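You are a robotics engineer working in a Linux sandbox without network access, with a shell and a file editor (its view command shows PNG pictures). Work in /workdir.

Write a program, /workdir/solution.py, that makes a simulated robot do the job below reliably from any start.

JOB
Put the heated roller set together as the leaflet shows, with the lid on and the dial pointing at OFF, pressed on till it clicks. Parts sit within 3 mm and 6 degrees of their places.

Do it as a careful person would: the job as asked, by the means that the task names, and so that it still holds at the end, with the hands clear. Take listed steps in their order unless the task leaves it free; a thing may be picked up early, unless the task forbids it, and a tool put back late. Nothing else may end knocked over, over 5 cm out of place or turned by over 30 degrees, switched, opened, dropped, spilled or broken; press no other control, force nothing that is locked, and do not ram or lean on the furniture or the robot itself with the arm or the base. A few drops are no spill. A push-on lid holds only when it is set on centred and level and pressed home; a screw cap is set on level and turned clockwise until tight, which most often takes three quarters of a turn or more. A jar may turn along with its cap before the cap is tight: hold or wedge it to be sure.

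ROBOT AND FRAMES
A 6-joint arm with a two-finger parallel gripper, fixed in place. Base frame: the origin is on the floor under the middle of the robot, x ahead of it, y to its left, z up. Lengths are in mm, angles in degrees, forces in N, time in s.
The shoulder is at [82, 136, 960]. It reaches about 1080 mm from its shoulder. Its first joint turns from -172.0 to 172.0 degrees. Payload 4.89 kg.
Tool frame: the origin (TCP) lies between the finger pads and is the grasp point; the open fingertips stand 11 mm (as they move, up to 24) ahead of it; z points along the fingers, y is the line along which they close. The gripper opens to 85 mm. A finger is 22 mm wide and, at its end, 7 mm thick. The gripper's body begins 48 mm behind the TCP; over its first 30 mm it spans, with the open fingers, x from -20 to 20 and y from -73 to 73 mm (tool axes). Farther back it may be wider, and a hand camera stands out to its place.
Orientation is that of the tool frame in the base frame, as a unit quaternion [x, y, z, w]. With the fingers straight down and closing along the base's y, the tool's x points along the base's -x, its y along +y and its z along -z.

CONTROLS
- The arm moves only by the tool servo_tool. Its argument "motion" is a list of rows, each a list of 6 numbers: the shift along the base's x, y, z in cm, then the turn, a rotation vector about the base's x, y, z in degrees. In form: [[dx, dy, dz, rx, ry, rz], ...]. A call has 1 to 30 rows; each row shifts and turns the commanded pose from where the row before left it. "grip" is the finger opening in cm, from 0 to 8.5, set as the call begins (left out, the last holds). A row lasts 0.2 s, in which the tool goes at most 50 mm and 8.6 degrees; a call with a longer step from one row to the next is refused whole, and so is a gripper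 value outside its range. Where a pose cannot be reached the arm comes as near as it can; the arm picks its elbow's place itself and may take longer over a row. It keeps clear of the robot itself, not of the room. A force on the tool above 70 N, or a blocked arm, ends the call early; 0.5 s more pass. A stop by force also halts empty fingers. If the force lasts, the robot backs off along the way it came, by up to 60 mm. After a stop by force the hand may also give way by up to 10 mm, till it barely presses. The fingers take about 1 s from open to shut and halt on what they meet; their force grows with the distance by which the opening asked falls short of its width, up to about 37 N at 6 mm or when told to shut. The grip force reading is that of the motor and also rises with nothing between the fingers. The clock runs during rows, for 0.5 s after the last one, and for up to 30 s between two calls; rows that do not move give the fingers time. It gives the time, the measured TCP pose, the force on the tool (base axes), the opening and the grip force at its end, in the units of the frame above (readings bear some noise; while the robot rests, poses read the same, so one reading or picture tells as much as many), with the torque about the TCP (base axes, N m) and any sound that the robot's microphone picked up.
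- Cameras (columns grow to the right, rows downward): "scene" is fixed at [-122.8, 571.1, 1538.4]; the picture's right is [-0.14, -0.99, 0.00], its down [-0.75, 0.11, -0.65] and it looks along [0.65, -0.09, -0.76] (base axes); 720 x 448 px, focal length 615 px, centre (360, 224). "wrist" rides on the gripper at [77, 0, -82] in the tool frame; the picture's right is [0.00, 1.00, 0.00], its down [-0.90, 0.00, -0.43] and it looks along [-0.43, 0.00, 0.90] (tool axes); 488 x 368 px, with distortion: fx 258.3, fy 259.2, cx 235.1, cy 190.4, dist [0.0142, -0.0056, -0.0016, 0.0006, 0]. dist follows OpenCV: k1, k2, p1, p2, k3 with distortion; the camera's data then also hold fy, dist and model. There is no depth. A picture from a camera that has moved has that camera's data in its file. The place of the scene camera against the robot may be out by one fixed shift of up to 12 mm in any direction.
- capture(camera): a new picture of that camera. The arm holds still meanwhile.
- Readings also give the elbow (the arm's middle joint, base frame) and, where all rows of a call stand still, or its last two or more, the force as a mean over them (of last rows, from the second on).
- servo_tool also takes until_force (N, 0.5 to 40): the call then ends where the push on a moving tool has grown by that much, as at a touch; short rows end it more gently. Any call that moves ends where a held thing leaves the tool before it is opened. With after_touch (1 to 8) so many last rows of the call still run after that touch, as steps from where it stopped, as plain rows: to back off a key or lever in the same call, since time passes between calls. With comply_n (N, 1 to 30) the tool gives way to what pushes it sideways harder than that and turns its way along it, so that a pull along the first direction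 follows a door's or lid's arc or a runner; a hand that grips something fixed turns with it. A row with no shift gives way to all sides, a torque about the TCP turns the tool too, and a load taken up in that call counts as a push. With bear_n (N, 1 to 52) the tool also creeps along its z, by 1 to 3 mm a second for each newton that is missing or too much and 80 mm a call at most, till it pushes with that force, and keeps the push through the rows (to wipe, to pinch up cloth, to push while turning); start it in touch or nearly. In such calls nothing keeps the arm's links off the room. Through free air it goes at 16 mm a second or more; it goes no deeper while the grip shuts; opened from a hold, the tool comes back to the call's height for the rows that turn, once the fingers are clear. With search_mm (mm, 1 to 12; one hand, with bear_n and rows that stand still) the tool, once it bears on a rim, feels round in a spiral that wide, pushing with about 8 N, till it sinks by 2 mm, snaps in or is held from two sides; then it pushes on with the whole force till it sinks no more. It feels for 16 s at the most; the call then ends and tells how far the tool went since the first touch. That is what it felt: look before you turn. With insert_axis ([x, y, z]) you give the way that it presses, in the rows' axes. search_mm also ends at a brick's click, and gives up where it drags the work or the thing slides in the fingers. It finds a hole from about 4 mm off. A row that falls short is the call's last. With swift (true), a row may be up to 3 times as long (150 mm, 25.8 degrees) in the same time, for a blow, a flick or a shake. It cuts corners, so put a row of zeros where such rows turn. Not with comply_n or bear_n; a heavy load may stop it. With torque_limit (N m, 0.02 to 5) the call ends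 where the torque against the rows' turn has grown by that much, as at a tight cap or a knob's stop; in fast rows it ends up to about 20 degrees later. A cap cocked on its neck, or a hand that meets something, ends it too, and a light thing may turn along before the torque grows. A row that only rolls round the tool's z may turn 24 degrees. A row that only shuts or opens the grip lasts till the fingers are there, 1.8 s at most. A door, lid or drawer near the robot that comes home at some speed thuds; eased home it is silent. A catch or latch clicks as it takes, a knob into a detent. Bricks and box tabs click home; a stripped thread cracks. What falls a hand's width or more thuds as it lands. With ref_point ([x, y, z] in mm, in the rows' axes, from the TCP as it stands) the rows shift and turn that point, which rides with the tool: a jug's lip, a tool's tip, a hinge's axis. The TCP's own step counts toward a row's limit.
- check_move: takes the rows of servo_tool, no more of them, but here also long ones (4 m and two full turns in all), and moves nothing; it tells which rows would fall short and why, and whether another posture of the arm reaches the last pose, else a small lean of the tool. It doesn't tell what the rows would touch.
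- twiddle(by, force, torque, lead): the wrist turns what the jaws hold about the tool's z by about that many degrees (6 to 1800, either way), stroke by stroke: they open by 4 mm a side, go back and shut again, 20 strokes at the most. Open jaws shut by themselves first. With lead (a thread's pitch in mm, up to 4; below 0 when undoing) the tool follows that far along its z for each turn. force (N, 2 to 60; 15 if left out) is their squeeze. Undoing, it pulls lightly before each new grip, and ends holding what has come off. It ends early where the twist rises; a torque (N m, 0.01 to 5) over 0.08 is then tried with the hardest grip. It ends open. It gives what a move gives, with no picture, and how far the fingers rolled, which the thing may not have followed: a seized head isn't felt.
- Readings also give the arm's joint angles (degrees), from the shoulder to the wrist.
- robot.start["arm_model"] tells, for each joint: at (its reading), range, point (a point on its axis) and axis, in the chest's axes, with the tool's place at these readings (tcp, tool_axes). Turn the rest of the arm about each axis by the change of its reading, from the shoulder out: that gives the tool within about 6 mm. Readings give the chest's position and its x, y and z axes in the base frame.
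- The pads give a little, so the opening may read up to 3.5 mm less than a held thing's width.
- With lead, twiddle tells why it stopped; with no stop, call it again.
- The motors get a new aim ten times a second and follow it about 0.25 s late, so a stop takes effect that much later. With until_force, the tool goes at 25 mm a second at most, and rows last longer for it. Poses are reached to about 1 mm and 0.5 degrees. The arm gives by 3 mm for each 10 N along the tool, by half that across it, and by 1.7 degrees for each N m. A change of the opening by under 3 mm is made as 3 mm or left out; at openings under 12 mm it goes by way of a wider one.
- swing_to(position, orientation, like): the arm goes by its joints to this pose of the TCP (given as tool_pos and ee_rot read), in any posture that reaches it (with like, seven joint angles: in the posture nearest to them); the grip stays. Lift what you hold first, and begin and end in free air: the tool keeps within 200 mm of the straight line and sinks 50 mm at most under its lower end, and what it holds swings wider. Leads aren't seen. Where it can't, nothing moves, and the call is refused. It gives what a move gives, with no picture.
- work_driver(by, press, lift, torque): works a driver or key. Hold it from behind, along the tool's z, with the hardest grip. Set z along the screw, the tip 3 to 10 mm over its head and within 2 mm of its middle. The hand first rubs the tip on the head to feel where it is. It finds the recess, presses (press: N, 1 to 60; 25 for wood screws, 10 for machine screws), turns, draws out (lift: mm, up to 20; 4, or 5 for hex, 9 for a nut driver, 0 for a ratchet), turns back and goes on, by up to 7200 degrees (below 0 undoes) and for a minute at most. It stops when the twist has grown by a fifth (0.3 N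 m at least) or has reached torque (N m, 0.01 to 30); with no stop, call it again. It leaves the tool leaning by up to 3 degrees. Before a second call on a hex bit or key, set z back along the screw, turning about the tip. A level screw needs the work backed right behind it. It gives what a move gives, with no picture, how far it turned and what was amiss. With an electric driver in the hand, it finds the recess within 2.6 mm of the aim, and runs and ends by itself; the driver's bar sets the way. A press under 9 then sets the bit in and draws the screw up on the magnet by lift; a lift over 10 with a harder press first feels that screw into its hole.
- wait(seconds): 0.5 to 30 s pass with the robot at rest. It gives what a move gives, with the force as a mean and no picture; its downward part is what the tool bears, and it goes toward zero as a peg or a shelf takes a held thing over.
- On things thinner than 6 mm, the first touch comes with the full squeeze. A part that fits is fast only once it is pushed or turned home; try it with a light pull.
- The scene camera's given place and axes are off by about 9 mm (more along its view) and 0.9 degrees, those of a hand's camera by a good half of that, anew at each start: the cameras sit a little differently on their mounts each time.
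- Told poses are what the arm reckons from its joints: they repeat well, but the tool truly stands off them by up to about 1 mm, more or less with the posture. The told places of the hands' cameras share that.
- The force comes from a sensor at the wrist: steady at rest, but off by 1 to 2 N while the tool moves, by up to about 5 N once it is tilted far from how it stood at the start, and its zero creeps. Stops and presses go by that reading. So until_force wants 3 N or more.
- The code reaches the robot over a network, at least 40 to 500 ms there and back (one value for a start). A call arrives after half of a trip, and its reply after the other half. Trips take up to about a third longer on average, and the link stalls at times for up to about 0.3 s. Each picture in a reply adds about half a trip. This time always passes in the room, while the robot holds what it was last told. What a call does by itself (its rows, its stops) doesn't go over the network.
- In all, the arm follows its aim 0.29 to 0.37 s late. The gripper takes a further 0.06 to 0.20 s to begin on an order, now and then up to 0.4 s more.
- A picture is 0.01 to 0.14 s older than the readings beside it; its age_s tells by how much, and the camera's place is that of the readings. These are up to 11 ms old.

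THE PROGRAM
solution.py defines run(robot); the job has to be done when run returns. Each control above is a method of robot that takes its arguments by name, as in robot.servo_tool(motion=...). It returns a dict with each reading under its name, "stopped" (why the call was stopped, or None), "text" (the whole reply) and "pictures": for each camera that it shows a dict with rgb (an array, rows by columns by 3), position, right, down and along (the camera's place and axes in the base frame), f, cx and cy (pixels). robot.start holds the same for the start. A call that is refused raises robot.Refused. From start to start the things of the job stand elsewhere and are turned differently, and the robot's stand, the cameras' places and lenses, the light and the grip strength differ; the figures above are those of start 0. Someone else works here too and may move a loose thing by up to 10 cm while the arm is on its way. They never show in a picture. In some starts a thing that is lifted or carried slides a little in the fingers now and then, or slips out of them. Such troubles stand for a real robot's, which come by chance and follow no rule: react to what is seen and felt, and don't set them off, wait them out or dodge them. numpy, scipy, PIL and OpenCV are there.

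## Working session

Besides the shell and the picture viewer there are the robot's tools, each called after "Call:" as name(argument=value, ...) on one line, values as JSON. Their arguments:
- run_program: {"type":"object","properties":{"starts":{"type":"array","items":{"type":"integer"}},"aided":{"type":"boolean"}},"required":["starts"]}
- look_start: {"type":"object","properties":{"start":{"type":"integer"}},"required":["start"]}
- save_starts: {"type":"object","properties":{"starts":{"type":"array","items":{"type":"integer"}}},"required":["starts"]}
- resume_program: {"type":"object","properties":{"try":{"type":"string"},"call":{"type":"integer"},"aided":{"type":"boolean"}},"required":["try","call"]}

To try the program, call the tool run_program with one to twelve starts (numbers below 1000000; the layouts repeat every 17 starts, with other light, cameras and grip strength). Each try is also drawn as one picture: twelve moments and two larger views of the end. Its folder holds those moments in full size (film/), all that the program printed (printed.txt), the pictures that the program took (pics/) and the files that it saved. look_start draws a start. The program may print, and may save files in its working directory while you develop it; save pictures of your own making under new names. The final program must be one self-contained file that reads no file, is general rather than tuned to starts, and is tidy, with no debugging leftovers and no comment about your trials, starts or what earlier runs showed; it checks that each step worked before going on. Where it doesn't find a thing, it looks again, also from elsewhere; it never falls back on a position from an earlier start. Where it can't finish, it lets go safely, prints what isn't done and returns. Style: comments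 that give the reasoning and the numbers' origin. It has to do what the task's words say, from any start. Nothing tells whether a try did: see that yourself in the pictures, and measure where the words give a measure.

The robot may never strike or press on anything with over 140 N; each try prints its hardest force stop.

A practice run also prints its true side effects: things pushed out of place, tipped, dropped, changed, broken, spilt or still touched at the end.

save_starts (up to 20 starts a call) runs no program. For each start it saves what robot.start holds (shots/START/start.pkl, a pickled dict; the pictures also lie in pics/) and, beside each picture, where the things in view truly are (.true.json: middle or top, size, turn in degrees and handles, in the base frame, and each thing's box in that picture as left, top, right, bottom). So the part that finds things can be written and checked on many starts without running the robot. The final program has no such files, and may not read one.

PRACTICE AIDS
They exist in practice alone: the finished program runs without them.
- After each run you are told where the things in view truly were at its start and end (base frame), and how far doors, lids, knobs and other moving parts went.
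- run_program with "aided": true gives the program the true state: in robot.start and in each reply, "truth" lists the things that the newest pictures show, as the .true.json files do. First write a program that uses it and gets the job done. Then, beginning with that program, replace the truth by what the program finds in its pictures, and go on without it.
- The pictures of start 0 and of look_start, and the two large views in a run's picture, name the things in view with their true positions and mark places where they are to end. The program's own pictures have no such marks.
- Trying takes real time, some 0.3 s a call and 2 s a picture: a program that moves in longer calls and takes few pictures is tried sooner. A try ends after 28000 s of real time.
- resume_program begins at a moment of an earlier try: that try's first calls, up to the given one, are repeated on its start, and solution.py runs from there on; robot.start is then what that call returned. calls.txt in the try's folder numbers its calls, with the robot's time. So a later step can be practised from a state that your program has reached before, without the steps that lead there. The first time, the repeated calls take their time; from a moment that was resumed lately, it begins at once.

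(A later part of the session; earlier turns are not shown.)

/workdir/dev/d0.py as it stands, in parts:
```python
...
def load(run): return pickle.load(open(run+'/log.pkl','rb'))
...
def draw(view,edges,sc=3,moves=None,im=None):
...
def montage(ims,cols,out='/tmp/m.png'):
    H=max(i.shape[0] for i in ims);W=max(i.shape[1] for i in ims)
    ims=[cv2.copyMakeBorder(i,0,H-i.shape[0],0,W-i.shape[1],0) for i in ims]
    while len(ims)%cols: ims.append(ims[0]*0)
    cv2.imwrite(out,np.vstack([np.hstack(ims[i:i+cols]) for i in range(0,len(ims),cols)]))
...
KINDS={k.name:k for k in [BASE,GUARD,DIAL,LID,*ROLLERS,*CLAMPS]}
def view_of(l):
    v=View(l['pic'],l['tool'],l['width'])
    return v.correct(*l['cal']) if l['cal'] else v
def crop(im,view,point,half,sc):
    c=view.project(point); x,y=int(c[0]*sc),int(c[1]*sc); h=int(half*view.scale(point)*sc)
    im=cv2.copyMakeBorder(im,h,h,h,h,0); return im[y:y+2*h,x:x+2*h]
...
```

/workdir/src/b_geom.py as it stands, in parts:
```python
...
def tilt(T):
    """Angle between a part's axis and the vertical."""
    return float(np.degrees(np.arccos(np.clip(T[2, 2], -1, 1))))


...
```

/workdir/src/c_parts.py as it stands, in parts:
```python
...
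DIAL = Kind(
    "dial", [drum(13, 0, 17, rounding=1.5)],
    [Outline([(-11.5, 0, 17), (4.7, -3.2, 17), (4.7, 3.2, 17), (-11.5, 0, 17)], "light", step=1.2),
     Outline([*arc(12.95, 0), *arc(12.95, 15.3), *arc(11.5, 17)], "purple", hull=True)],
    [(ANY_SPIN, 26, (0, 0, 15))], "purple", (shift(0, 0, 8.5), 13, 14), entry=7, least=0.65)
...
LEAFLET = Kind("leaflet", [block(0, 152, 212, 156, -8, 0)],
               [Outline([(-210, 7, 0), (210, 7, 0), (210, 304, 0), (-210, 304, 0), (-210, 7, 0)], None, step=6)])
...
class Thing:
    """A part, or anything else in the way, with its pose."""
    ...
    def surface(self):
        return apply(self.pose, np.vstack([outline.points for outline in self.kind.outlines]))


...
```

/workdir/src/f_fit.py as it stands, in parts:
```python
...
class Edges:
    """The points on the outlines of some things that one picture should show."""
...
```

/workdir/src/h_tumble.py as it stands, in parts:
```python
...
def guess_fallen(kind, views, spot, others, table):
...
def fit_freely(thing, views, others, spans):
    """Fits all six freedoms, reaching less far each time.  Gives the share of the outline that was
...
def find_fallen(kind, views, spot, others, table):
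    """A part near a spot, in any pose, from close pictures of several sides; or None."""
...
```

```bash
cd /workdir; cat src/k_job.py; cat dev/t_log.py dev/t_drop.py dev/ev.sh dev/lg.py
```

```text
# ---------------------------------------------------------------- the job

class Job(Scene):
    def __init__(self, robot):
        super().__init__(robot)
        self.vacated = []     # places on the table where parts stood
        self.origin = None    # the pose that the held part was taken from
        self.bias = None      # the error of fitting the held part's outline

    # ------------------------------------------------------------ taking

    def free_spots(self, part):
        """A few roomy places near a part that are known to lie on the table: where parts stand
        or stood, and midway between two of these."""
        known = [*self.vacated, *(self.on_table(thing.middle) for thing in self.loose)]
        spots = np.array([(a + b) / 2 for a, b in itertools.combinations_with_replacement(known, 2)
                          if norm(a - b) < 300])
        room = np.min([other.distance(spots + 20 * UP) for other in self.things(part)], 0)
        return apart(spots[np.argsort(norm(spots - part.place, axis=1) / 10 - np.minimum(room, 90))], 50, 5)

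    def plan(self, part, seat):
        """The part's next move towards its seat; with no seat, out of the way."""
        others, spots = self.things(part), self.free_spots(part)
        if seat is None:
            spots = [spot for spot in spots if norm(spot - part.place) > 70]
        return route(self.arm, part, seat if seat is None else self.base.pose @ seat, others, self.table, spots)

    def take(self, part, seat, plan):
        """Looks at a part from close by and takes it.  Gives the final plan, or None."""
        self.arm.grip(85)
        if part.upright and tilt(part.pose @ plan.grasp) > 145:
            # Seen with the hand turned as for the grasp, the camera's remaining errors cancel best.
            self.go_over(part.pose @ plan.grasp)
            view = self.snap()
        else:
            view = self.look_at(part.middle, SAFE + 15)
        if not self.review(view, part):
            return None
        plan = self.plan(part, seat)
        if not plan:
            return None
        grasp = part.pose @ plan.grasp
        self.arm.grip(plan.opening)
        self.go_over(grasp)
        if self.feel(self.arm.within_reach(shift(0, 0, 50) @ grasp)):
            # Between the fingers the part's turn shows better; if the grip is askew, it is made anew.
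            for allowed in (4, np.inf):
                view = self.feel(part.pose @ plan.grasp) and self.close_on(part, plan)
                if view and norm(rotvec(inv(view.tool) @ part.pose @ plan.grasp)) < allowed:
                    self.hold(part, plan, view)
                    self.withdraw()
                    return plan
                self.arm.grip(plan.opening)
                if not view:
                    break
        self.withdraw()
        return None

    def close_on(self, part, plan):
        """Shuts the fingers and measures the part between them.  Gives the picture, or None if
        the opening or the picture says that it is not there."""
        self.arm.grip(0)
        if abs(self.arm.width - plan.width) > 2:
            return None
        view = self.snap()
        # The closing pads have drawn the part into their middle.
        part.pose = shift(-apply(inv(view.tool) @ part.pose, plan.point)[1] * view.tool[:3, 1]) @ part.pose
        if part.upright:
            spins = part.kind not in ROLLERS
            found = measure(part, [view], self.things(part), 2, span((24 if part.kind.bore else 9) * spins, 3),
                            (1, 1, 0, 0, 0, 3 * spins))
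            if found is not None and found < 0.6 * part.kind.least:
                return None
        return view

    def hold(self, part, plan, view):
        """Notes how the part sits in the fingers.  While it stands, its height and tilt are known,
        so what the fit in the hand makes of them is that fit's own error."""
        self.loose.remove(part)
        self.vacated += [] if self.on_base(part) else [self.on_table(part.middle)]
        self.held, self.in_hand, self.arm.load = part, inv(view.tool) @ part.pose, plan.width
        self.origin = part.pose
        self.bias = inv(self.fit_in_hand(view, self.in_hand)[0]) @ self.in_hand if part.upright else np.eye(4)

    def fit_in_hand(self, view, start, search=False):
        """The held part's pose in the tool.  It may slide and tip between the pads, and a round
        one may roll between them."""
        part = Thing(self.held.kind, view.tool @ start)
        frame = view.tool @ shift(0, 0, fingertip(self.arm.load) - 11)
        frame[:3, 2] = part.pose[:3, 2]
        frame[:3, 0] = unit(np.cross(frame[:3, 1], frame[:3, 2]))
        frame[:3, 1] = np.cross(frame[:3, 2], frame[:3, 0])
        rolls = bool(part.kind.bore) or part.kind is DIAL
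        if search:
            moves = grid(frame, span(4, 0.8), 0, span(5, 0.8), 0, span(9, 1.5), span(8 * rolls, 4))
            part.pose = moves[sweep([Edges(view, [part])], moves).argmax()] @ part.pose
        for _ in range(2):
            move, found = settle([Edges(view, [part])], frame, (1, 0.3, 1, 0.1, 2, 0.1 + 4 * rolls))
            part.pose = move @ part.pose
        return inv(view.tool) @ part.pose, found

    def check_grip(self, view):
        """Takes note of a slide in the fingers, if it is more than the fit's own scatter."""
        start = self.in_hand @ inv(self.bias)
        near, far = self.fit_in_hand(view, start), self.fit_in_hand(view, start, True)
        pose, found = far if far[1] > near[1] + 0.06 else near
        pose = pose @ self.bias
        box = self.held.kind.box
        if found > 0.7 * self.held.kind.least and norm(apply(pose, box) - apply(self.in_hand, box), axis=1).max() > 1.8:
            self.in_hand = pose
        self.held.pose = view.tool @ self.in_hand

    # ------------------------------------------------------------ setting down

    def put(self, pose):
        """Sets the held part down in a pose; on the base, that follows the base as it is measured.
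        True if the part went all the way."""
        kind = self.held.kind
        on_base, relative = self.on_base(Thing(kind, pose)), inv(self.base.pose) @ pose
        target = lambda: self.base.pose @ relative if on_base else pose
        tool = lambda above=0.0: shift(0, 0, above) @ target() @ inv(self.in_hand)
        short = lambda: (self.arm.pose @ self.in_hand)[2, 3] - target()[2, 3]
        # A part that stands on a rim is short by its whole entry; the grip is known to about 3 mm,
        # that of a fallen part to about 10.
        entry, slack = (kind.entry, min(5, kind.entry / 2)) if on_base else (8, 12)
        cost = lambda: effort(self.arm, tool()[None], hand_balls(self.arm.load + RELEASE), self.things(), self.table, 0)[0]
        planned = cost()
        for _ in range(3):
            self.go_over(tool())
            for _ in range(4):
                view = self.snap()
                self.check_grip(view)
                if on_base:
                    self.check_base(view)
                if on_base and cost() > planned + 20:   # it has slid so that the hand lacks room or reach
                    return False
                hover = self.arm.within_reach(tool(entry + 12))
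                error = apply(hover @ self.in_hand, kind.box) - apply(self.arm.goal @ self.in_hand, kind.box)
                sideways, down = norm(error[:, :2], axis=1).max(), -error[:, 2].mean()
                if sideways > 10:
                    self.go_over(hover)
                if not self.feel(hover) or (sideways < 3 and down < 25):
                    break
            # What merely grazed an edge goes on at the second push.
            if not self.feel(tool(-max(slack, 5))) and short() > slack:
                self.feel(tool(-max(slack, 5)))
            if slack < short() < entry + 4:
                self.spiral()
            if short() < slack:
                return True
            self.arm.line(self.arm.within_reach(shift(0, 0, entry + 12 - min(short(), entry)) @ self.arm.goal), 40)
        return False

    def spiral(self):
        """Lets a part that stands on a rim feel for its hole."""
        self.arm.call(STILL, bear_n=8, search_mm=4, insert_axis=[0, 0, -1])
        self.arm.goal = self.arm.pose

    def let_go(self, pose):
        """Releases the held part, which should then rest in that pose, and leaves upwards."""
        part, self.held = self.held, None
        part.pose = pose
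        self.arm.grip(self.arm.load + RELEASE)
        self.withdraw()
        self.arm.grip(85)
        return part

    def set_aside(self, pose):
        """Puts the held part down as a loose one."""
        if not self.put(pose):
            raise Failed(f"the {self.held.kind.name} cannot be set down")
        self.loose.append(self.let_go(pose))

    def move(self, part, seat, plan):
        """Carries a part to its seat, or to a stop on the way.  True if it may be in its seat now."""
        try:
            plan = self.take(part, seat, plan)
            if plan and plan.seats:
                self.arm.heard = []
                if self.put(plan.target):
                    self.let_go(self.arm.pose @ self.in_hand)
                    return True
                # It may sit askew in the fingers; a new grip sets that right.
                self.set_aside(self.origin)
            elif plan:
                self.set_aside(plan.target)
        except Slipped:
            self.dropped()
            self.arm.grip(85)
            if seat is not None and norm((self.base.pose @ seat - part.pose)[:2, 3]) < 6:
                self.lost.remove(part)
                return True
        return False

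    def dropped(self):
        self.held.pose = self.arm.pose @ self.in_hand
        self.lost.append(self.held)
        self.held = None
        self.withdraw()

    def press(self, dial):
        """Presses the dial on with the shut fingertips till it snaps.  False if its top is not
        felt at the height that it has on the shaft."""
        top = dial.pose @ shift(0, 0, DIAL.height)
        poses = np.array([top @ hand(spin, lean) @ shift(-11 * np.sign(-lean), 0, -fingertip(12))
                          for lean in (0, -10, 10, -20, 20, -30, 30) for spin in ANY_SPIN])
        cost = effort(self.arm, poses, hand_balls(0), self.things(dial), self.table, 20)
        pose = poses[(cost + np.arange(len(poses)) // len(ANY_SPIN) * 5).argmin()]
        self.arm.grip(0)
        self.go_over(pose)
        self.feel(shift(0, 0, 20) @ pose)
        felt = not self.feel(shift(0, 0, -10) @ pose) and self.arm.pose[2, 3] < pose[2, 3] + 4
        # The arm yields 1 mm to 2 N; a push fit takes 45 N at most.
        for _ in range(9 * felt):
            if self.snapped() or self.arm.force[2] > 52:
                break
            self.arm.line(shift(0, 0, -4) @ self.arm.goal, 15)
        self.withdraw()
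        self.arm.grip(85)
        return felt

    def snapped(self):
        return any("snap" in sound or "click" in sound for sound in self.arm.heard)

    # ------------------------------------------------------------ the steps

    def attempt(self, kind, seat, near, share):
        """One move towards a step's end.  Gives the part, and whether it is fitted."""
        parts = self.locate(kind, near)
        for part in parts:
            plan = self.plan(part, seat)
            if plan:
                break
        else:
            self.make_room(parts[0])
            return parts[0], False
        if not self.move(part, seat, plan):
            return part, False
        # A dial that has snapped on stays: a pull on it would lift the whole base.
        done = (kind is DIAL and self.snapped()) or (
            self.seated(part, seat, share) and (kind is not DIAL or self.press(part)))
        if done:
            self.fitted[part] = seat
        else:
            self.loose.append(part)
        return part, done

    def make_room(self, part):
        """Moves the nearest small part that may keep the hand from this one."""
        for other in sorted(self.loose, key=lambda other: norm(other.middle - part.middle))[1:]:
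            plan = other.kind.round and norm(other.middle - part.middle) < 150 and self.plan(other, None)
            if plan:
                return self.move(other, None, plan)
        raise Failed(f"the hand cannot get at the {part.kind.name}")

    def make_safe(self):
        """After a setback: empties the hand, by putting its load back, and raises it."""
        try:
            self.withdraw()
            if self.held:
                self.set_aside(self.origin)
        except Slipped:
            self.dropped()

    def do_step(self, kind, seat):
        near, setbacks = apply(self.base.pose, seat[:3, 3]), 0
        for count in range(12):
            try:
                # The first fits have to be well within what is allowed, later ones within it.
                part, done = self.attempt(kind, seat, near, 0.7 if count < 3 else 1.0)
                if done:
                    return
                near = part.place
            except (Failed, self.robot.Refused):
                self.make_safe()
                setbacks += 1
                if setbacks == 3:
                    raise
        raise Failed(f"the {kind.name} could not be fitted")

    def inspect(self, share):
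        """Fits those clamps anew that a finger has turned in passing."""
        for part, seat in list(self.fitted.items()):
            if part.kind.bore and not self.seated(part, seat, share):
                del self.fitted[part]
                self.loose.append(part)
                self.steps.insert(0, (part.kind, seat))
                self.do_step(part.kind, seat)
                self.steps.pop(0)

    def run(self):
        self.survey()
        for number, (kind, seat) in enumerate(STEPS):
            # The back clamps stand closest, so they are checked once their row is full; all clamps
            # are checked before the lid covers them.
            if number == BACK_ROW_DONE or kind is LID:
                self.inspect(1.0 if kind is LID else 0.75)
            self.do_step(kind, seat)
            if kind is DIAL and not self.snapped():
                self.press(list(self.fitted)[-1])
                if not self.snapped():
                    print("Not confirmed: the dial was pressed hard twice, but no click was heard.")
            self.steps.pop(0)
        self.withdraw()


def run(robot):
    job = Job(robot)
    try:
        job.run()
        print("The roller set is put together.")
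    except (Failed, robot.Refused) as reason:
        if job.held:
            job.arm.load = None
            job.feel(shift(0, 0, job.table - job.arm.goal[2, 3]) @ job.arm.goal)
            job.arm.grip(job.arm.width + RELEASE)
            job.withdraw()
        print(f"Not done: {reason}.  Still to fit:", ", ".join(kind.name for kind, _ in job.steps))
import pickle, time, traceback
LOG=[]; NOTES=[]; TRUTH={}
np.set_printoptions(suppress=True,precision=1,linewidth=200)
def _fmt(T):
    return '(%.1f %.1f %.1f y%.1f t%.1f)'%(*T[:3,3],heading(T[:3,0]),tilt(T))
def note(*a):
    NOTES.append(' '.join(str(x) for x in a))
class Spy:
    def __init__(s,r): s.r=r; s.start=r.start; s.Refused=r.Refused; s.n=0; s.t=0; s.truth=None
    def servo_tool(s,**k):
        s.n+=1; r=s.r.servo_tool(**k); s.t=r['time']
        extra=[x for x in r['text'].split('\n') if x.split(':')[0] not in ('time','tool_pos','ee_rot','ft_force','wrist_torque','gripper_width','grasp_force','joint angles','elbow','chest position','chest axes','mean force',"joints allow a turn about the tool's z of")]
        extra=[x.replace("the force on the tool changed by as much as was asked; the commanded pose now lies on the row's line, as far along as the tool got",'TOUCH') for x in extra]
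        if extra or 'bear_n' in k or norm(r['ft_force'])>5: note('    #%d t%.0f'%(s.n,s.t),r['tool_pos'],'F',r['ft_force'],'w',r['gripper_width'],{a:b for a,b in k.items() if a!='motion'},extra)
        return r
    def capture(s,**k):
        s.n+=1; r=s.r.capture(**k); s.truth=r.get('truth'); return r
def _wrap(obj,name,fn):
    old=getattr(obj,name)
    def new(*a,**k): return fn(old,*a,**k)
    setattr(obj,name,new)
def _snap(old,job):
    v=old(job); import sys
    f=sys._getframe(2); names=[]
    while f and len(names)<3:
        if f.f_code.co_name not in('new','<lambda>') and not f.f_code.co_name.startswith('_'): names.append(f.f_code.co_name)
        f=f.f_back
    LOG.append(dict(name=(job.steps[0][0].name if job.steps else '')+' '+names[0],call=job.robot.n,pic=v.picture,tool=job.arm.pose,goal=job.arm.goal,width=job.arm.width,truth=job.robot.truth,
        things=[(t.kind.name,t.pose.copy()) for t in job.things()],held=job.held and job.held.kind.name,in_hand=job.in_hand,step=len(STEPS)-len(job.steps),cal=job.calibration,table=job.table))
    v.idx=len(LOG)-1
    note('  pic',v.idx,'#%d'%job.robot.n,'t%.0f'%job.robot.t,'<'.join(names),'lag',job.arm.pose[:3,3]-job.arm.goal[:3,3])
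    return v
_wrap(Job,'snap',_snap)
def _truth(view,thing):
    tr=LOG[view.idx]['truth']
    if not tr: return ''
    m=apply(thing.pose,thing.kind.middle+((0,thing.kind.radius*0.14,0) if thing.kind.bore else 0))
    key=thing.kind.name.split()
    c=[t for t in tr if all(k in t['name'] for k in key) and ('clamp' in t['name'])==bool(thing.kind.bore)]
    if not c: return ''
    t=min(c,key=lambda t:norm(m-t['centre']))
    return 'err %s yaw %.1f truetilt %s'%(m-t['centre'],wrap(heading(thing.pose[:3,0])-t['yaw']),t['tilt'])
_measure=measure; QUIET=[0]
def measure(thing,views,*a,**k):
    p=thing.pose; f=_measure(thing,views,*a,**k)
    if not QUIET[0]: note('    measure',thing.kind.name,f and round(f,2),_fmt(thing.pose),'moved',thing.place-p[:3,3],'%.1f'%wrap(heading(thing.pose[:3,0])-heading(p[:3,0])),_truth(views[0],thing))
    return f
_examine=examine
def examine(thing,views,*a,**k):
    p=thing.pose; QUIET[0]+=1; f=_examine(thing,views,*a,**k); QUIET[0]-=1
    if not QUIET[0]: note('    examine',thing.kind.name,f and round(f,2),_fmt(thing.pose),'moved',thing.place-p[:3,3],'%.1f'%wrap(heading(thing.pose[:3,0])-heading(p[:3,0])),_truth(views[0],thing))
    return f
_find=find
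def find(kind,*a,**k):
    QUIET[0]+=1; r=_find(kind,*a,**k); QUIET[0]-=1
    note('    find',kind.name,[(round(float(f),2),_fmt(t.pose)) for f,t in r]); return r
def _plan(old,job,part,seat):
    t=time.process_time(); p=old(job,part,seat)
    if not p: note('    plan NONE for',part.kind.name,_fmt(part.pose)); return p
    G=part.pose@p.grasp; E=p.target@p.grasp
    note('    plan cost %.0f w %.0f/%.0f spin %.0f lean %.0f>%.0f roll %.0f spare %.0f'%(p.cost,p.width,p.opening,heading(np.cross(UP,p.grasp[:3,1])),180-tilt(G),180-tilt(E),job.arm.posture(G)[1],job.arm.posture(G)[0]),'' if p.seats else 'DETOUR '+_fmt(part.pose)+_fmt(p.target),'cpu %.1f'%(time.process_time()-t))
    return p
_wrap(Job,'plan',_plan)
_ff=find_fallen
def find_fallen(kind,views,spot,*a):
    t=time.process_time(); r=_ff(kind,views,spot,*a)
    note('    FALLEN',kind.name,spot,r and _fmt(r.pose),r and _truth(views[0],r),'cpu %.1f'%(time.process_time()-t)); return r
def _fih(old,job,view,*a):
    r=old(job,view,*a); T=r[0]; d=inv(job.in_hand)@T
    foot=T[:3,3]-job.in_hand[:3,3]
    note('    inhand %.2f'%r[1],'foot',foot,'rot',rotvec(T@inv(job.in_hand)),'H',job.in_hand[:3,3],'w',job.arm.width); return r
_wrap(Job,'fit_in_hand',_fih)
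def _cg(old,job,view):
    H=job.in_hand; old(job,view)
    note('    grip','SLID foot %s rot %s'%(job.in_hand[:3,3]-H[:3,3],rotvec(job.in_hand@inv(H))) if H is not job.in_hand else 'same',_truth(view,job.held))
_wrap(Job,'check_grip',_cg)
def _say(name):
    def f(old,job,*a,**k):
        if name=='do_step': note('STEP',len(STEPS)-len(job.steps),a[0].name,'#%d'%job.robot.n,'t%.0f'%job.robot.t)
        try: r=old(job,*a,**k)
        except Slipped: note('  !!SLIPPED in',name); raise
        except (Failed,job.robot.Refused) as e: note('  !!FAILED in',name,e); raise
        if name not in('do_step','go_over'): note(' ',name,'->',bool(r) if name in('take','put','seated','press','review','hold') else round(r,2) if name=='misfit' else '')
        return r
    _wrap(Job,name,f)
for _n in 'do_step take put seated press search spiral misfit make_room make_safe go_over'.split(): _say(_n)
_run=run
def run(robot):
    t=time.process_time(); spy=Spy(robot)
    try: _run(spy)
    except Exception: note(traceback.format_exc()); print(traceback.format_exc()[-400:])
    finally:
        open('notes.txt','w').write('\n'.join(NOTES)+'\n')
        pickle.dump(dict(log=LOG,start=robot.start),open('log.pkl','wb'))
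        s='\n'.join(NOTES)
        print('pics',len(LOG),'calls',spy.n,'t %.0f'%spy.t,'cpu %.0f'%(time.process_time()-t),{k:s.count(k) for k in('SLID','SLIPPED in take','SLIPPED in put','spiral','search ->','False','DETOUR','FAILED','FALLEN','NONE') if k in s})
# development only: lets chosen parts fall on purpose, to practise the recovery
DROPS={1:(0.0,60),4:(0.0,60),7:(0.5,0),9:(0.5,0),11:(0.0,70),12:(0.0,60),0:(0.4,0)}
def _dropput(old,job,pose):
    n=len(STEPS)-len(job.steps)
    if n in DROPS:
        share,up=DROPS.pop(n)
        a=job.arm.goal; b=pose@inv(job.in_hand); T=a.copy(); T[:2,3]+=share*(b[:2,3]-a[:2,3])
        if share: job.go_over(T)
        away=unit((b-a)[:3,3]*(1,1,0))
        job.arm.line(job.arm.within_reach(shift(0,0,max(up-65,0))@job.arm.goal@turn([0,-18 if job.held.kind.round else 0,0])),100)
        load=job.arm.load; job.arm.load=None
        job.arm.call([[*(away*0.5),0,0,0]]*4+[[0]*6],grip=(load+14)/10); job.arm.goal=job.arm.pose
        note('  DROPPED',job.held.kind.name,_fmt(job.arm.pose@job.in_hand)); job.arm.grip(0)
        raise Slipped
    return old(job,pose)
_wrap(Job,'put',_dropput)
#!/bin/bash
# key events of runs
for r in "$@"; do echo "== $r"; awk '/^STEP/{step=$0; shown=0} /SLID|SLIPPED|spiral|search ->|False|DETOUR|DROPPED|FAILED|FALLEN|NONE|make_|bear_n|heard|Error|leaves|left|stopped/{ if($0 ~ /TOUCH/ && $0 !~ /heard/) next; if(!shown){print step; shown=1}; print}' $r/notes.txt | sed -e "s/{'bear_n[^}]*}//" -e 's/stopped in row//' | cut -c1-${W:-200}; done
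import sys,cv2,numpy as np,pickle
# lg.py out cols scale run [indices or names]
out,cols,sc,run=sys.argv[1],int(sys.argv[2]),float(sys.argv[3]),sys.argv[4]
log=pickle.load(open(f'{run}/log.pkl','rb'))['log']
sel=sys.argv[5:]
idx=[]
for s in sel:
    if '-' in s: a,b=s.split('-'); idx+=range(int(a),min(int(b)+1,len(log)))
    else: idx.append(int(s))
ims=[]
for i in idx or range(len(log)):
    im=log[i]['pic']['rgb'][:,:,::-1]
    im=cv2.resize(im,None,fx=sc,fy=sc,interpolation=cv2.INTER_CUBIC if sc>1 else cv2.INTER_AREA)
    cv2.putText(im,'%d %s'%(i,log[i]['name']),(3,14),0,.5,(0,0,255),1); ims.append(im)
while len(ims)%cols: ims.append(ims[0]*0)
cv2.imwrite(out,np.vstack([np.hstack(ims[i:i+cols]) for i in range(0,len(ims),cols)]))
```

```bash
cd /workdir; awk '/^STEP 4/,/^STEP 5/' runs/019_start5/notes.txt | cut -c1-220 | head -120
```

```text
STEP 4 medium clamp #256 t550
    plan cost 17 w 34/54 spin -90 lean 10>10 roll -68 spare 313  cpu 0.2
  pic 52 #260 t556 take<f<move lag [ 0.   0.1 -0.3]
    examine medium clamp 0.9 (498.3 395.9 740.2 y6.7 t0.0) moved [ 0.  -0.3  0. ] -4.6 err [0.  0.2 0.2] yaw -0.3 truetilt 0
    measure small roller 0.95 (495.7 319.3 740.2 y144.8 t0.0) moved [-0.  -0.1 -0. ] 2.3 err [-0.3  0.3  0.2] yaw -137.2 truetilt 0
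    measure lid None (673.8 473.5 740.2 y128.3 t0.0) moved [0. 0. 0.] 0.0 err [-0.2 -0.5  0.2] yaw -179.7 truetilt 0
    measure dial 0.98 (565.7 376.5 740.2 y112.5 t0.0) moved [-0.1 -0.  -0. ] 2.7 err [-0.3 -0.5  0.7] yaw -1.5 truetilt 0
    measure small clamp None (333.7 471.4 740.2 y176.3 t0.0) moved [0. 0. 0.] 0.0 err [0.6 0.4 0.2] yaw -0.7 truetilt 0
    plan cost 17 w 34/54 spin -90 lean 10>10 roll -63 spare 310  cpu 0.2
  pic 53 #267 t572 close_on<take<f lag [-0.1  0.3  1.1]
    measure medium clamp 0.79 (498.7 395.7 740.2 y6.5 t0.0) moved [ 0.1 -0.2  0. ] -0.2 err [0.4 0.1 0.2] yaw -0.5 truetilt 0
    inhand 0.77 foot [ 0.4  0.  -0.7] rot [ 0.1 -0.6 -0.5] H [-5.  -0.1 42.3] w 33.1
  take -> True
  DROPPED medium clamp (496.9 428.3 806.7 y6.5 t18.0)
  pic 54 #277 t592 look_at<scan<search lag [ 0.1  0.5 -0.1]
    find medium clamp [(0.86, '(473.6 467.2 740.2 y164.4 t0.0)')]
  search -> 
    plan cost 34 w 33/53 spin -41 lean 0>0 roll 93 spare 304  cpu 12.4
  pic 55 #281 t613 take<f<move lag [ 0.1  0.5 -0.2]
    examine medium clamp 0.86 (473.5 467.8 740.2 y165.0 t0.0) moved [-0.2  0.6  0. ] 0.6 err [-0.2  0.5  0.2] yaw 180.0 truetilt 180
    measure small roller 0.95 (495.5 320.2 740.2 y142.7 t0.0) moved [-0.1  0.9 -0. ] 0.2 err [-0.5  1.2  0.2] yaw -139.3 truetilt 0
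    measure dial 0.96 (565.7 377.3 740.2 y112.6 t0.0) moved [-0.1  0.7 -0. ] 2.8 err [-0.3  0.3  0.7] yaw -1.4 truetilt 0
    measure small clamp 0.83 (334.2 471.5 740.2 y177.0 t0.0) moved [ 0.5  0.1 -0. ] 0.7 err [1.1 0.5 0.2] yaw 0.0 truetilt 0
    plan cost 35 w 33/53 spin -41 lean 0>0 roll 92 spare 303  cpu 12.5
  pic 56 #288 t641 close_on<take<f lag [0.2 0.1 0.1]
    measure medium clamp 0.79 (473.9 468.0 740.2 y146.7 t0.0) moved [ 0.2 -0.   0. ] -18.2 err [-0.4 -0.   0.2] yaw 161.7 truetilt 180
  pic 57 #292 t648 close_on<take<f lag [0.7 0.3 0.3]
    measure medium clamp 0.58 (475.3 468.8 740.2 y167.1 t0.0) moved [0.5 0.6 0. ] 20.4 err [0.8 0.5 0.2] yaw -177.9 truetilt 180
    inhand 0.58 foot [ 0.7 -0.  -1.3] rot [ 0.1 -0.8  0.3] H [ 0.2  0.7 40.1] w 33.6
  take -> True
  pic 58 #296 t658 put<f<move lag [ 0.6 -0.3 -0.3]
    inhand 0.77 foot [ 0.8 -0.1 -1.5] rot [ 0.3 -0.9 -0.1] H [ 0.2  0.7 40.1] w 33.6
    inhand 0.76 foot [ 0.8 -0.1 -1.5] rot [ 0.3 -0.9 -0.1] H [ 0.2  0.7 40.1] w 33.6
    grip same err [-0.9 -0.3 -0. ] yaw -177.8 truetilt 180
    measure base 0.97 (459.9 592.4 739.9 y-60.7 t0.0) moved [-0.1  0.2 -0.1] -0.0 err [-0.1  0.4 -0.1] yaw 0.3 truetilt 0
    #298 t663 [501.3, 614.6, 878.6] F [-0.2, -0.3, -1.0] w 33.6 {'until_force': 6.0} ['stopped in row 6: TOUCH']
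    #300 t668 [501.5, 614.8, 828.3] F [0.0, -0.4, 0.4] w 33.6 {'until_force': 6.0} ['stopped in row 15: TOUCH']
  put -> True
  pic 59 #307 t680 look_at<look_from_front<seated lag [0.5 0.3 0.1]
    measure base 0.78 (460.0 592.2 739.9 y-60.7 t0.0) moved [ 0.1 -0.2 -0. ] 0.1 err [-0.   0.2 -0.1] yaw 0.3 truetilt 0
    measure medium clamp 0.8 (500.9 614.8 787.9 y-58.0 t0.0) moved [ 0.1 -0.   0. ] 2.8 err [-0.1  0.1 -0.1] yaw -175.0 truetilt 180
  misfit -> 0.45
  seated -> True
STEP 5 large clamp #307 t680
```

```bash
cd /workdir; python dev/lg.py /tmp/m.png 2 1.5 runs/019_start5 52 55 59 58
```

```text
(no output)
```

View /tmp/m.png

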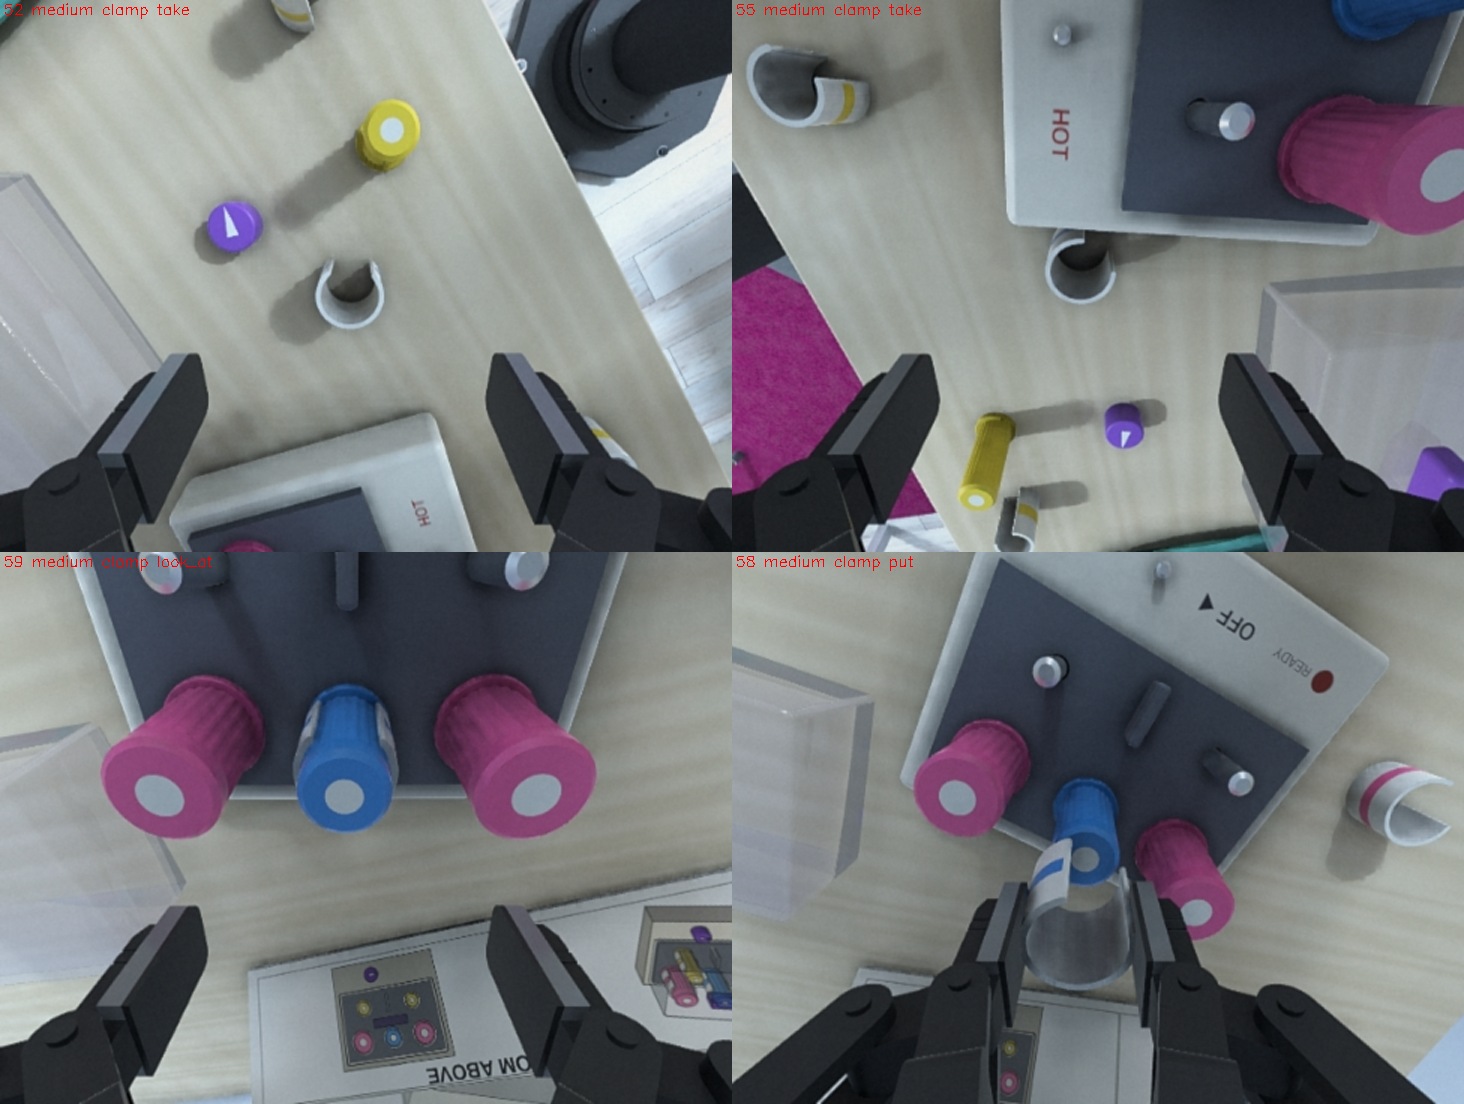

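```bash
cd /workdir; awk '/^STEP 11/,/^STEP 12/' runs/019_start0/notes.txt | cut -c1-200 | grep -n "pic\|FALLEN" | head -40;
```

```text
3:  pic 132 #660 t1266 take<f<move lag [ 0.7 -0.3 -0. ]
7:  pic 133 #667 t1280 close_on<take<f lag [ 0.9 -0.4  1.2]
12:  pic 134 #677 t1297 look_at<scan<search lag [-0.3 -0.4 -0.2]
14:  pic 135 #680 t1303 look_at<look_closely<search lag [-0.2 -0.1  0.1]
15:  pic 136 #682 t1307 look_at<look_closely<search lag [-0.2 -0.5  0. ]
16:  pic 137 #684 t1310 look_at<look_closely<search lag [-0.3 -0.6 -0.1]
18:    FALLEN dial [712.6 279.3 753. ] None None cpu 2.8
19:  pic 138 #687 t1319 look_at<scan<search lag [-0.3 -0.6 -0.4]
21:  pic 139 #689 t1322 look_at<scan<search lag [-0.8 -0.5  0.1]
23:  pic 140 #692 t1328 look_at<look_closely<search lag [-0.3  0.3 -0.1]
24:  pic 141 #694 t1332 look_at<look_closely<search lag [-0.2 -0.4  0.2]
25:  pic 142 #696 t1335 look_at<look_closely<search lag [-0.3 -0.4 -0.2]
27:    FALLEN dial [637.8 304.8 819.2] None None cpu 3.0
28:    FALLEN dial [711.2 280.6 753. ] None None cpu 3.0
29:  pic 143 #699 t1347 look_at<scan<search lag [-0.1  0.2 -0.2]
31:  pic 144 #701 t1350 look_at<scan<search lag [-0.2 -0.2 -0.1]
33:  pic 145 #704 t1356 look_at<scan<search lag [-0.   0.3 -0.1]
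35:  pic 146 #706 t1359 look_at<scan<search lag [ 0.   0.4 -0.4]
37:  pic 147 #708 t1362 look_at<scan<search lag [-0.4  0.1 -0.1]
39:  pic 148 #710 t1365 look_at<scan<search lag [ 0.1 -0.4 -0.1]
41:  pic 149 #712 t1368 look_at<scan<search lag [ 0.   0.1 -0. ]
43:  pic 150 #714 t1371 look_at<scan<search lag [-0.1  0.1 -0.4]
46:  pic 151 #718 t1377 look_at<scan<search lag [-0.6 -0.1 -0. ]
48:  pic 152 #721 t1383 look_at<look_closely<search lag [ 0.1 -0.2  0.2]
49:  pic 153 #723 t1387 look_at<look_closely<search lag [-0.3 -0.4  0.1]
50:  pic 154 #725 t1390 look_at<look_closely<search lag [-0.5 -0.3  0.1]
52:    FALLEN dial [712.7 279.5 753. ] None None cpu 3.0
53:  pic 155 #728 t1399 look_at<scan<search lag [-0.2 -0.6 -0.2]
55:  pic 156 #730 t1402 look_at<scan<search lag [-0.6  0.5 -0.4]
57:  pic 157 #733 t1408 look_at<look_closely<search lag [ 0.4 -0.4  0.1]
58:  pic 158 #735 t1412 look_at<look_closely<search lag [ 0.7 -0.3  0.3]
59:  pic 159 #737 t1416 look_at<look_closely<search lag [ 0.2 -0.2  0.3]
61:    FALLEN dial [640.4 304.9 811.1] None None cpu 3.0
62:    FALLEN dial [711.6 280.6 753. ] None None cpu 3.0
63:  pic 160 #740 t1427 look_at<scan<search lag [ 0.3 -0.2  0. ]
65:  pic 161 #742 t1430 look_at<scan<search lag [ 0.3 -0.3 -0.3]
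67:  pic 162 #745 t1436 look_at<scan<search lag [ 0.3  0.1 -0.3]
69:  pic 163 #747 t1439 look_at<scan<search lag [-0.1  0.   0.4]
71:  pic 164 #749 t1442 look_at<scan<search lag [-0.2  0.3 -0.1]
73:  pic 165 #751 t1445 look_at<scan<search lag [ 0.3  0.1 -0.3]
```

```bash
cd /workdir; cat dev/t_fall.py; cat dev/d0.py; awk '/^STEP 7/,/^STEP 9/' runs/019_start5/notes.txt | cut -c1-200 | grep -n "pic\|FALLEN" | head -40;
```

```text
exec(open('/workdir/dev/d0.py').read())
L=load('runs/013_start3')['log']
K=KINDS
things=[Thing(K.get(n,LEAFLET),p) for n,p in L[16]['things'] if n in K]
print([t.kind.name for t in things])
V={i:view_of(L[i]) for i in range(13,22)}
table=L[16]['table']
for kind in (K['medium roller'],K['large clamp'],K['small clamp']):
    for i in V: print(kind.name,i,[s.round(0) for s in stray_spots(kind,[V[i]],things,table)])
ims=[]
for kind,spot,idx in ((K['medium roller'],(407,-412,756),(13,14,16)),(K['large clamp'],(445,-470,757),(14,16,17,21))):
    t=time.time(); vs=[V[i] for i in idx]
    p=find_fallen(kind,vs,np.array(spot,float),things,table)
    print(kind.name,p and (p.middle,tilt(p.pose)),time.time()-t)
    if p:
        for v in vs: ims.append(cv2.resize(crop(draw(v,[Edges(v,[p],things)],4),v,p.middle,50,4),(380,380)))
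        things.append(p)
montage(ims,4)
kind=K['large clamp']; things=[t for t in things if t.upright or t.kind is not kind]
for idx in ((14,16,17,21),(16,17,21),(14,16),(13,14,16)):
    vs=[V[i] for i in idx]; t=time.time()
    for c in guess_cores(kind,vs,np.array([445,-470,757.]),things,table)[:4]: print('  ',c[:3,3],tilt(c),c[:3,2],c[:3,1])
    p=find_fallen(kind,vs,np.array([445,-470,757.]),things,table)
    print(idx,p and (p.middle,tilt(p.pose),p.pose[:3,1],fit_freely(p,vs,things,(1.5,))),time.time()-t)
import sys,glob,pickle,time,json
exec('\n'.join(open(f).read() for f in sorted(glob.glob('/workdir/src/*.py'))))
SURV=sorted(glob.glob('/workdir/runs/01[01]_start*'),key=lambda s:int(s.split('start')[1]))
def load(run): return pickle.load(open(run+'/log.pkl','rb'))
def kind_of(n):
    for i,s in enumerate(('large','medium','small')):
        if n.startswith(s): return CLAMPS[i] if 'clamp' in n else ROLLERS[i]
    for k,v in (('base',BASE),('guard',GUARD),('lid',LID),('dial',DIAL)):
        if k in n: return v
def true_things(ts):
    out=[]
    for t in ts:
        k=kind_of(t['name'])
        if k is None: continue
        T=shift(t['centre'][0],t['centre'][1],t['foot_top_z'][0])@turn(t['yaw'])
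        if k.bore: T=T@shift(0,-k.radius*0.14,0)
        out.append(Thing(k,T))
    return out
def draw(view,edges,sc=3,moves=None,im=None):
    im=cv2.resize(view.rgb.astype(np.uint8)[:,:,::-1],None,fx=sc,fy=sc,interpolation=cv2.INTER_CUBIC) if im is None else im
    for e in edges:
        if not len(e.points): continue
        o,m=e.seek(e.points,1.5)
        for p,oo,mm in zip(view.project(e.points),o,m):
            q=((p+.5)*sc-.5)*8
            cv2.circle(im,(int(q[0]),int(q[1])),8,(0,255,0) if abs(oo)<1 and mm>.3 else (0,0,255),-1,cv2.LINE_AA,3)
    return im
def montage(ims,cols,out='/tmp/m.png'):
    H=max(i.shape[0] for i in ims);W=max(i.shape[1] for i in ims)
    ims=[cv2.copyMakeBorder(i,0,H-i.shape[0],0,W-i.shape[1],0) for i in ims]
    while len(ims)%cols: ims.append(ims[0]*0)
    cv2.imwrite(out,np.vstack([np.hstack(ims[i:i+cols]) for i in range(0,len(ims),cols)]))
np.set_printoptions(suppress=True,precision=2,linewidth=170)
def views_of(run,n=99):
    D=load(run); mount,fix,z=pickle.load(open('/tmp/fix.pkl','rb'))[run]
    ts={}
    for tr in [D['start']['truth']]+[l['truth'] for l in D['log']]:
        for t in tr: ts[t['name'],tuple(t['centre'])]=t
    return [View(l['pic'],l['tool'],l['width']).correct(mount,fix) for l in D['log'][:n]],true_things(ts.values()),z,ts
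KINDS={k.name:k for k in [BASE,GUARD,DIAL,LID,*ROLLERS,*CLAMPS]}
def view_of(l):
    v=View(l['pic'],l['tool'],l['width'])
    return v.correct(*l['cal']) if l['cal'] else v
def crop(im,view,point,half,sc):
    c=view.project(point); x,y=int(c[0]*sc),int(c[1]*sc); h=int(half*view.scale(point)*sc)
    im=cv2.copyMakeBorder(im,h,h,h,h,0); return im[y:y+2*h,x:x+2*h]
def big(view,sc): return cv2.resize(view.rgb.astype(np.uint8)[:,:,::-1],None,fx=sc,fy=sc,interpolation=cv2.INTER_CUBIC)
def survey_of(run):
    """calibrated survey views, true things, table, truth dict"""
    if '/01' in run and run.split('/')[-1][:3] in('010','011'): return views_of('/workdir/'+run if run[0]!='/' else run,7)
    D=load(run); L=D['log']; ts={}
    for tr in [D['start'].get('truth') or []]+[l['truth'] or [] for l in L[:7]]:
        for t in tr: ts[t['name'],tuple(t['centre'])]=t
    for l in L[:7]: l['cal']=L[-1]['cal']
    return [view_of(l) for l in L[:7]],true_things(ts.values()),L[-1]['table'],ts
3:  pic 75 #373 t816 take<f<move lag [ 0.3 -0.4  0.3]
6:  pic 76 #380 t830 close_on<take<f lag [ 0.8 -0.2  0.6]
12:  pic 77 #392 t853 look_at<scan<search lag [ 0.   0.3 -0.4]
14:  pic 78 #395 t859 look_at<look_closely<search lag [ 0.   0.3 -0. ]
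15:  pic 79 #397 t863 look_at<look_closely<search lag [ 0.7  0.1 -0. ]
16:  pic 80 #399 t867 look_at<look_closely<search lag [ 0.3 -0.  -0.2]
18:    FALLEN small roller [202.5 813.7 751.7] None None cpu 0.9
19:  pic 81 #402 t875 look_at<scan<search lag [-0.   0.3  0.1]
21:  pic 82 #404 t878 look_at<scan<search lag [ 0.1  0.2 -0.3]
23:  pic 83 #407 t884 look_at<look_closely<search lag [ 0.5 -0.1 -0.2]
24:  pic 84 #409 t888 look_at<look_closely<search lag [0.4 0.2 0.4]
25:  pic 85 #411 t893 look_at<look_closely<search lag [-0.2 -0.1  0.2]
27:    FALLEN small roller [299.7 647.5 885.7] None None cpu 0.3
28:  pic 86 #414 t899 look_at<scan<search lag [-0.1 -0.  -0.3]
30:  pic 87 #416 t902 look_at<scan<search lag [-0.3  0.6 -0.2]
32:  pic 88 #419 t909 look_at<scan<search lag [-0.3 -0.1 -0.2]
34:  pic 89 #421 t912 look_at<scan<search lag [-0.5  0.1 -0.3]
36:  pic 90 #423 t916 look_at<scan<search lag [ 0.   0.3 -0. ]
38:  pic 91 #425 t919 look_at<scan<search lag [0.  0.3 0.1]
40:  pic 92 #427 t923 look_at<scan<search lag [ 0.1 -0.2 -0.4]
42:  pic 93 #429 t927 look_at<scan<search lag [ 0.6  0.2 -0. ]
46:  pic 94 #433 t935 take<f<move lag [0.  0.2 0.2]
52:  pic 95 #440 t950 close_on<take<f lag [-0.3  0.4  0.5]
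56:  pic 96 #444 t958 put<f<move lag [0.2 0.3 0.4]
63:  pic 97 #451 t972 seated<f<attempt lag [ 0.1  0.1 -0.1]
69:  pic 98 #455 t978 look_at<scan<search lag [ 0.2  0.3 -0.3]
71:  pic 99 #457 t981 look_at<scan<search lag [ 0.   0.3 -0.4]
73:  pic 100 #459 t984 look_at<scan<search lag [ 0.2  0.1 -0.3]
75:  pic 101 #462 t990 look_at<look_closely<search lag [-0.1  0.6  0.1]
76:  pic 102 #464 t994 look_at<look_closely<search lag [-0.   0.2  0.1]
77:  pic 103 #466 t998 look_at<look_closely<search lag [-0.1  0.1 -0.4]
79:    FALLEN small roller [201.8 814.6 751.7] None None cpu 1.0
80:  pic 104 #468 t1006 look_at<look_closely<search lag [ 0.8  0.8 -0. ]
81:  pic 105 #470 t1010 look_at<look_closely<search lag [ 0.9  1.1 -0. ]
82:  pic 106 #472 t1014 look_at<look_closely<search lag [1.1 0.6 0.4]
84:    FALLEN small roller [475.5 550.4 784.1] None None cpu 0.4
85:  pic 107 #475 t1020 look_at<scan<search lag [0.1 0.8 0.1]
87:  pic 108 #477 t1024 look_at<scan<search lag [ 0.1  0.3 -0.4]
89:  pic 109 #480 t1029 look_at<scan<search lag [ 0.2  0.6 -0.3]
91:  pic 110 #482 t1032 look_at<scan<search lag [-0.4  0.2 -0.1]
```

```bash
cd /workdir; python dev/lg.py /tmp/a.png 3 1 runs/019_start0 135 136 137;  python dev/lg.py /tmp/b.png 3 1 runs/019_start5 78 79 80; python -c "
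import cv2,numpy as np
cv2.imwrite('/tmp/m.png',np.vstack([cv2.imread('/tmp/a.png'),cv2.imread('/tmp/b.png')]))"
```

```text
(no output)
```

View /tmp/m.png

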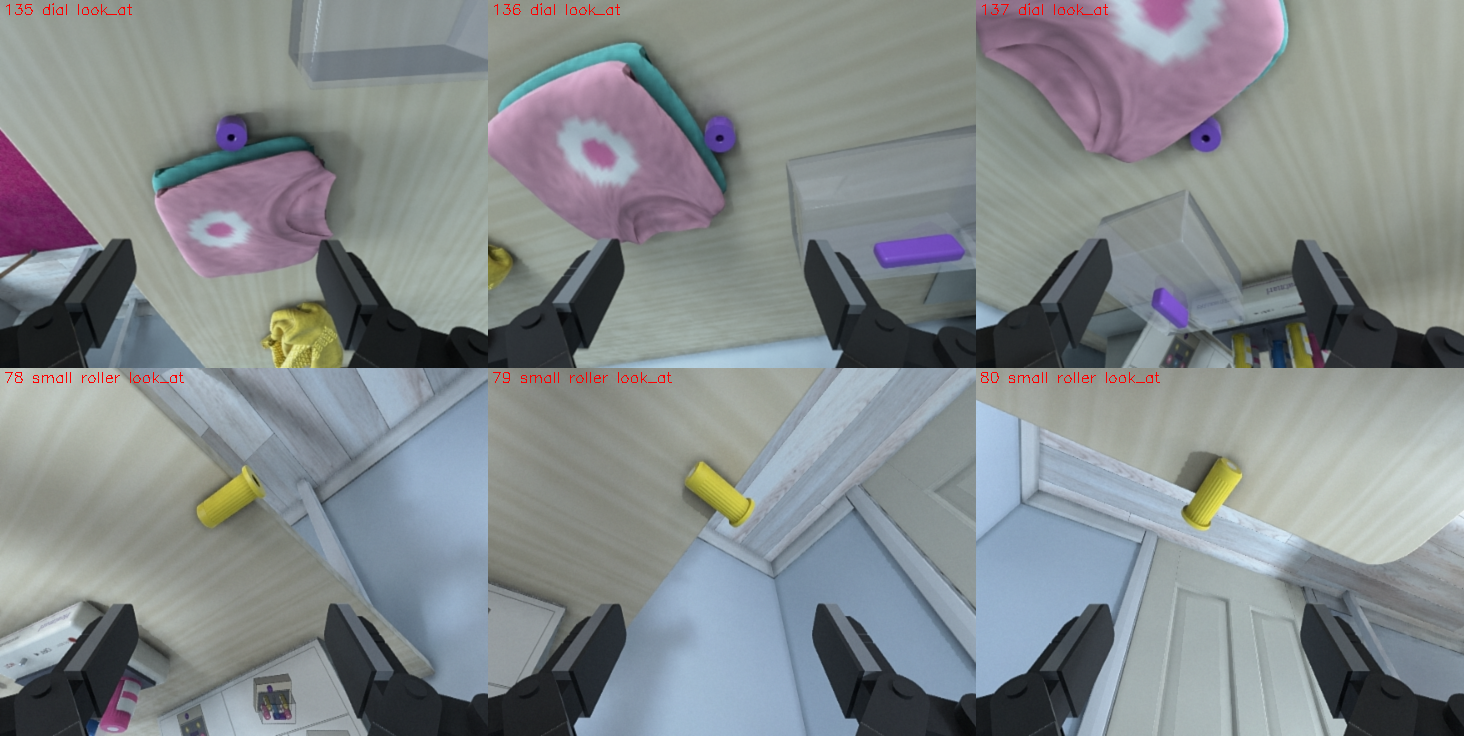

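```bash
cd /workdir; cat > dev/t_fall2.py <<'E'
exec(open('/workdir/dev/d0.py').read())
K=KINDS; ims=[]
for run,kind,idx,spot in (('runs/019_start0',DIAL,(135,136,137),(712.6,279.3,753)),('runs/019_start5',K['small roller'],(78,79,80),(202.5,813.7,751.7))):
    L=load(run)['log']; things=[Thing(K.get(n,LEAFLET),p) for n,p in L[idx[0]]['things']]
    vs=[view_of(L[i]) for i in idx]; table=L[idx[0]]['table']; spot=np.array(spot)
    trials=[]
    for pose in guess_fallen(kind,vs,spot,things,table):
        part=Thing(kind,pose); f,s=fit_freely(part,vs,things,(5,3)); trials.append(((f-.3)*s,f,s,part))
    trials.sort(key=lambda t:-t[0])
    for sc,f,s,part in trials[:6]:
        f2,s2=fit_freely(part,vs,things,(4,2.5,1.5,1.5))
        print(kind.name,'%.2f %.0f -> %.2f %.0f'%(f,s,f2,s2),part.middle,'%.0f'%tilt(part.pose),'%.1f'%(part.surface()[:,2].min()-table))
    p=trials[0][3]
    for v in vs: ims.append(cv2.resize(crop(draw(v,[Edges(v,[p],things)],4),v,p.middle,40,4),(380,380)))
    p=find_fallen(kind,vs,spot,things,table); print(p and (p.middle,tilt(p.pose)))
montage(ims,3)
E
python dev/t_fall2.py
```

```text
dial 0.67 156 -> 0.76 164 [713.53 279.7  750.32] 117 -4.3
dial 0.66 156 -> 0.77 162 [713.6  279.7  750.12] 117 -4.5
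dial 0.65 158 -> 0.76 163 [713.6  279.69 750.16] 117 -4.5
dial 0.65 157 -> 0.78 161 [713.58 279.66 750.18] 117 -4.5
dial 0.65 155 -> 0.77 163 [713.58 279.72 750.17] 117 -4.5
dial 0.57 190 -> 0.63 194 [713.89 279.73 750.03] 114 -4.6
None
small roller 0.87 366 -> 0.86 366 [205.1  810.57 750.87] 89 -4.4
small roller 0.77 361 -> 0.86 370 [205.1  810.57 750.85] 89 -4.5
small roller 0.66 326 -> 0.68 333 [203.82 812.24 750.98] 88 -4.9
small roller 0.63 324 -> 0.68 334 [203.77 812.28 750.92] 88 -4.9
small roller 0.62 317 -> 0.86 363 [205.12 810.57 750.84] 89 -4.4
small roller 0.56 353 -> 0.64 330 [205.7  810.58 749.6 ] 71 -13.5
None
```

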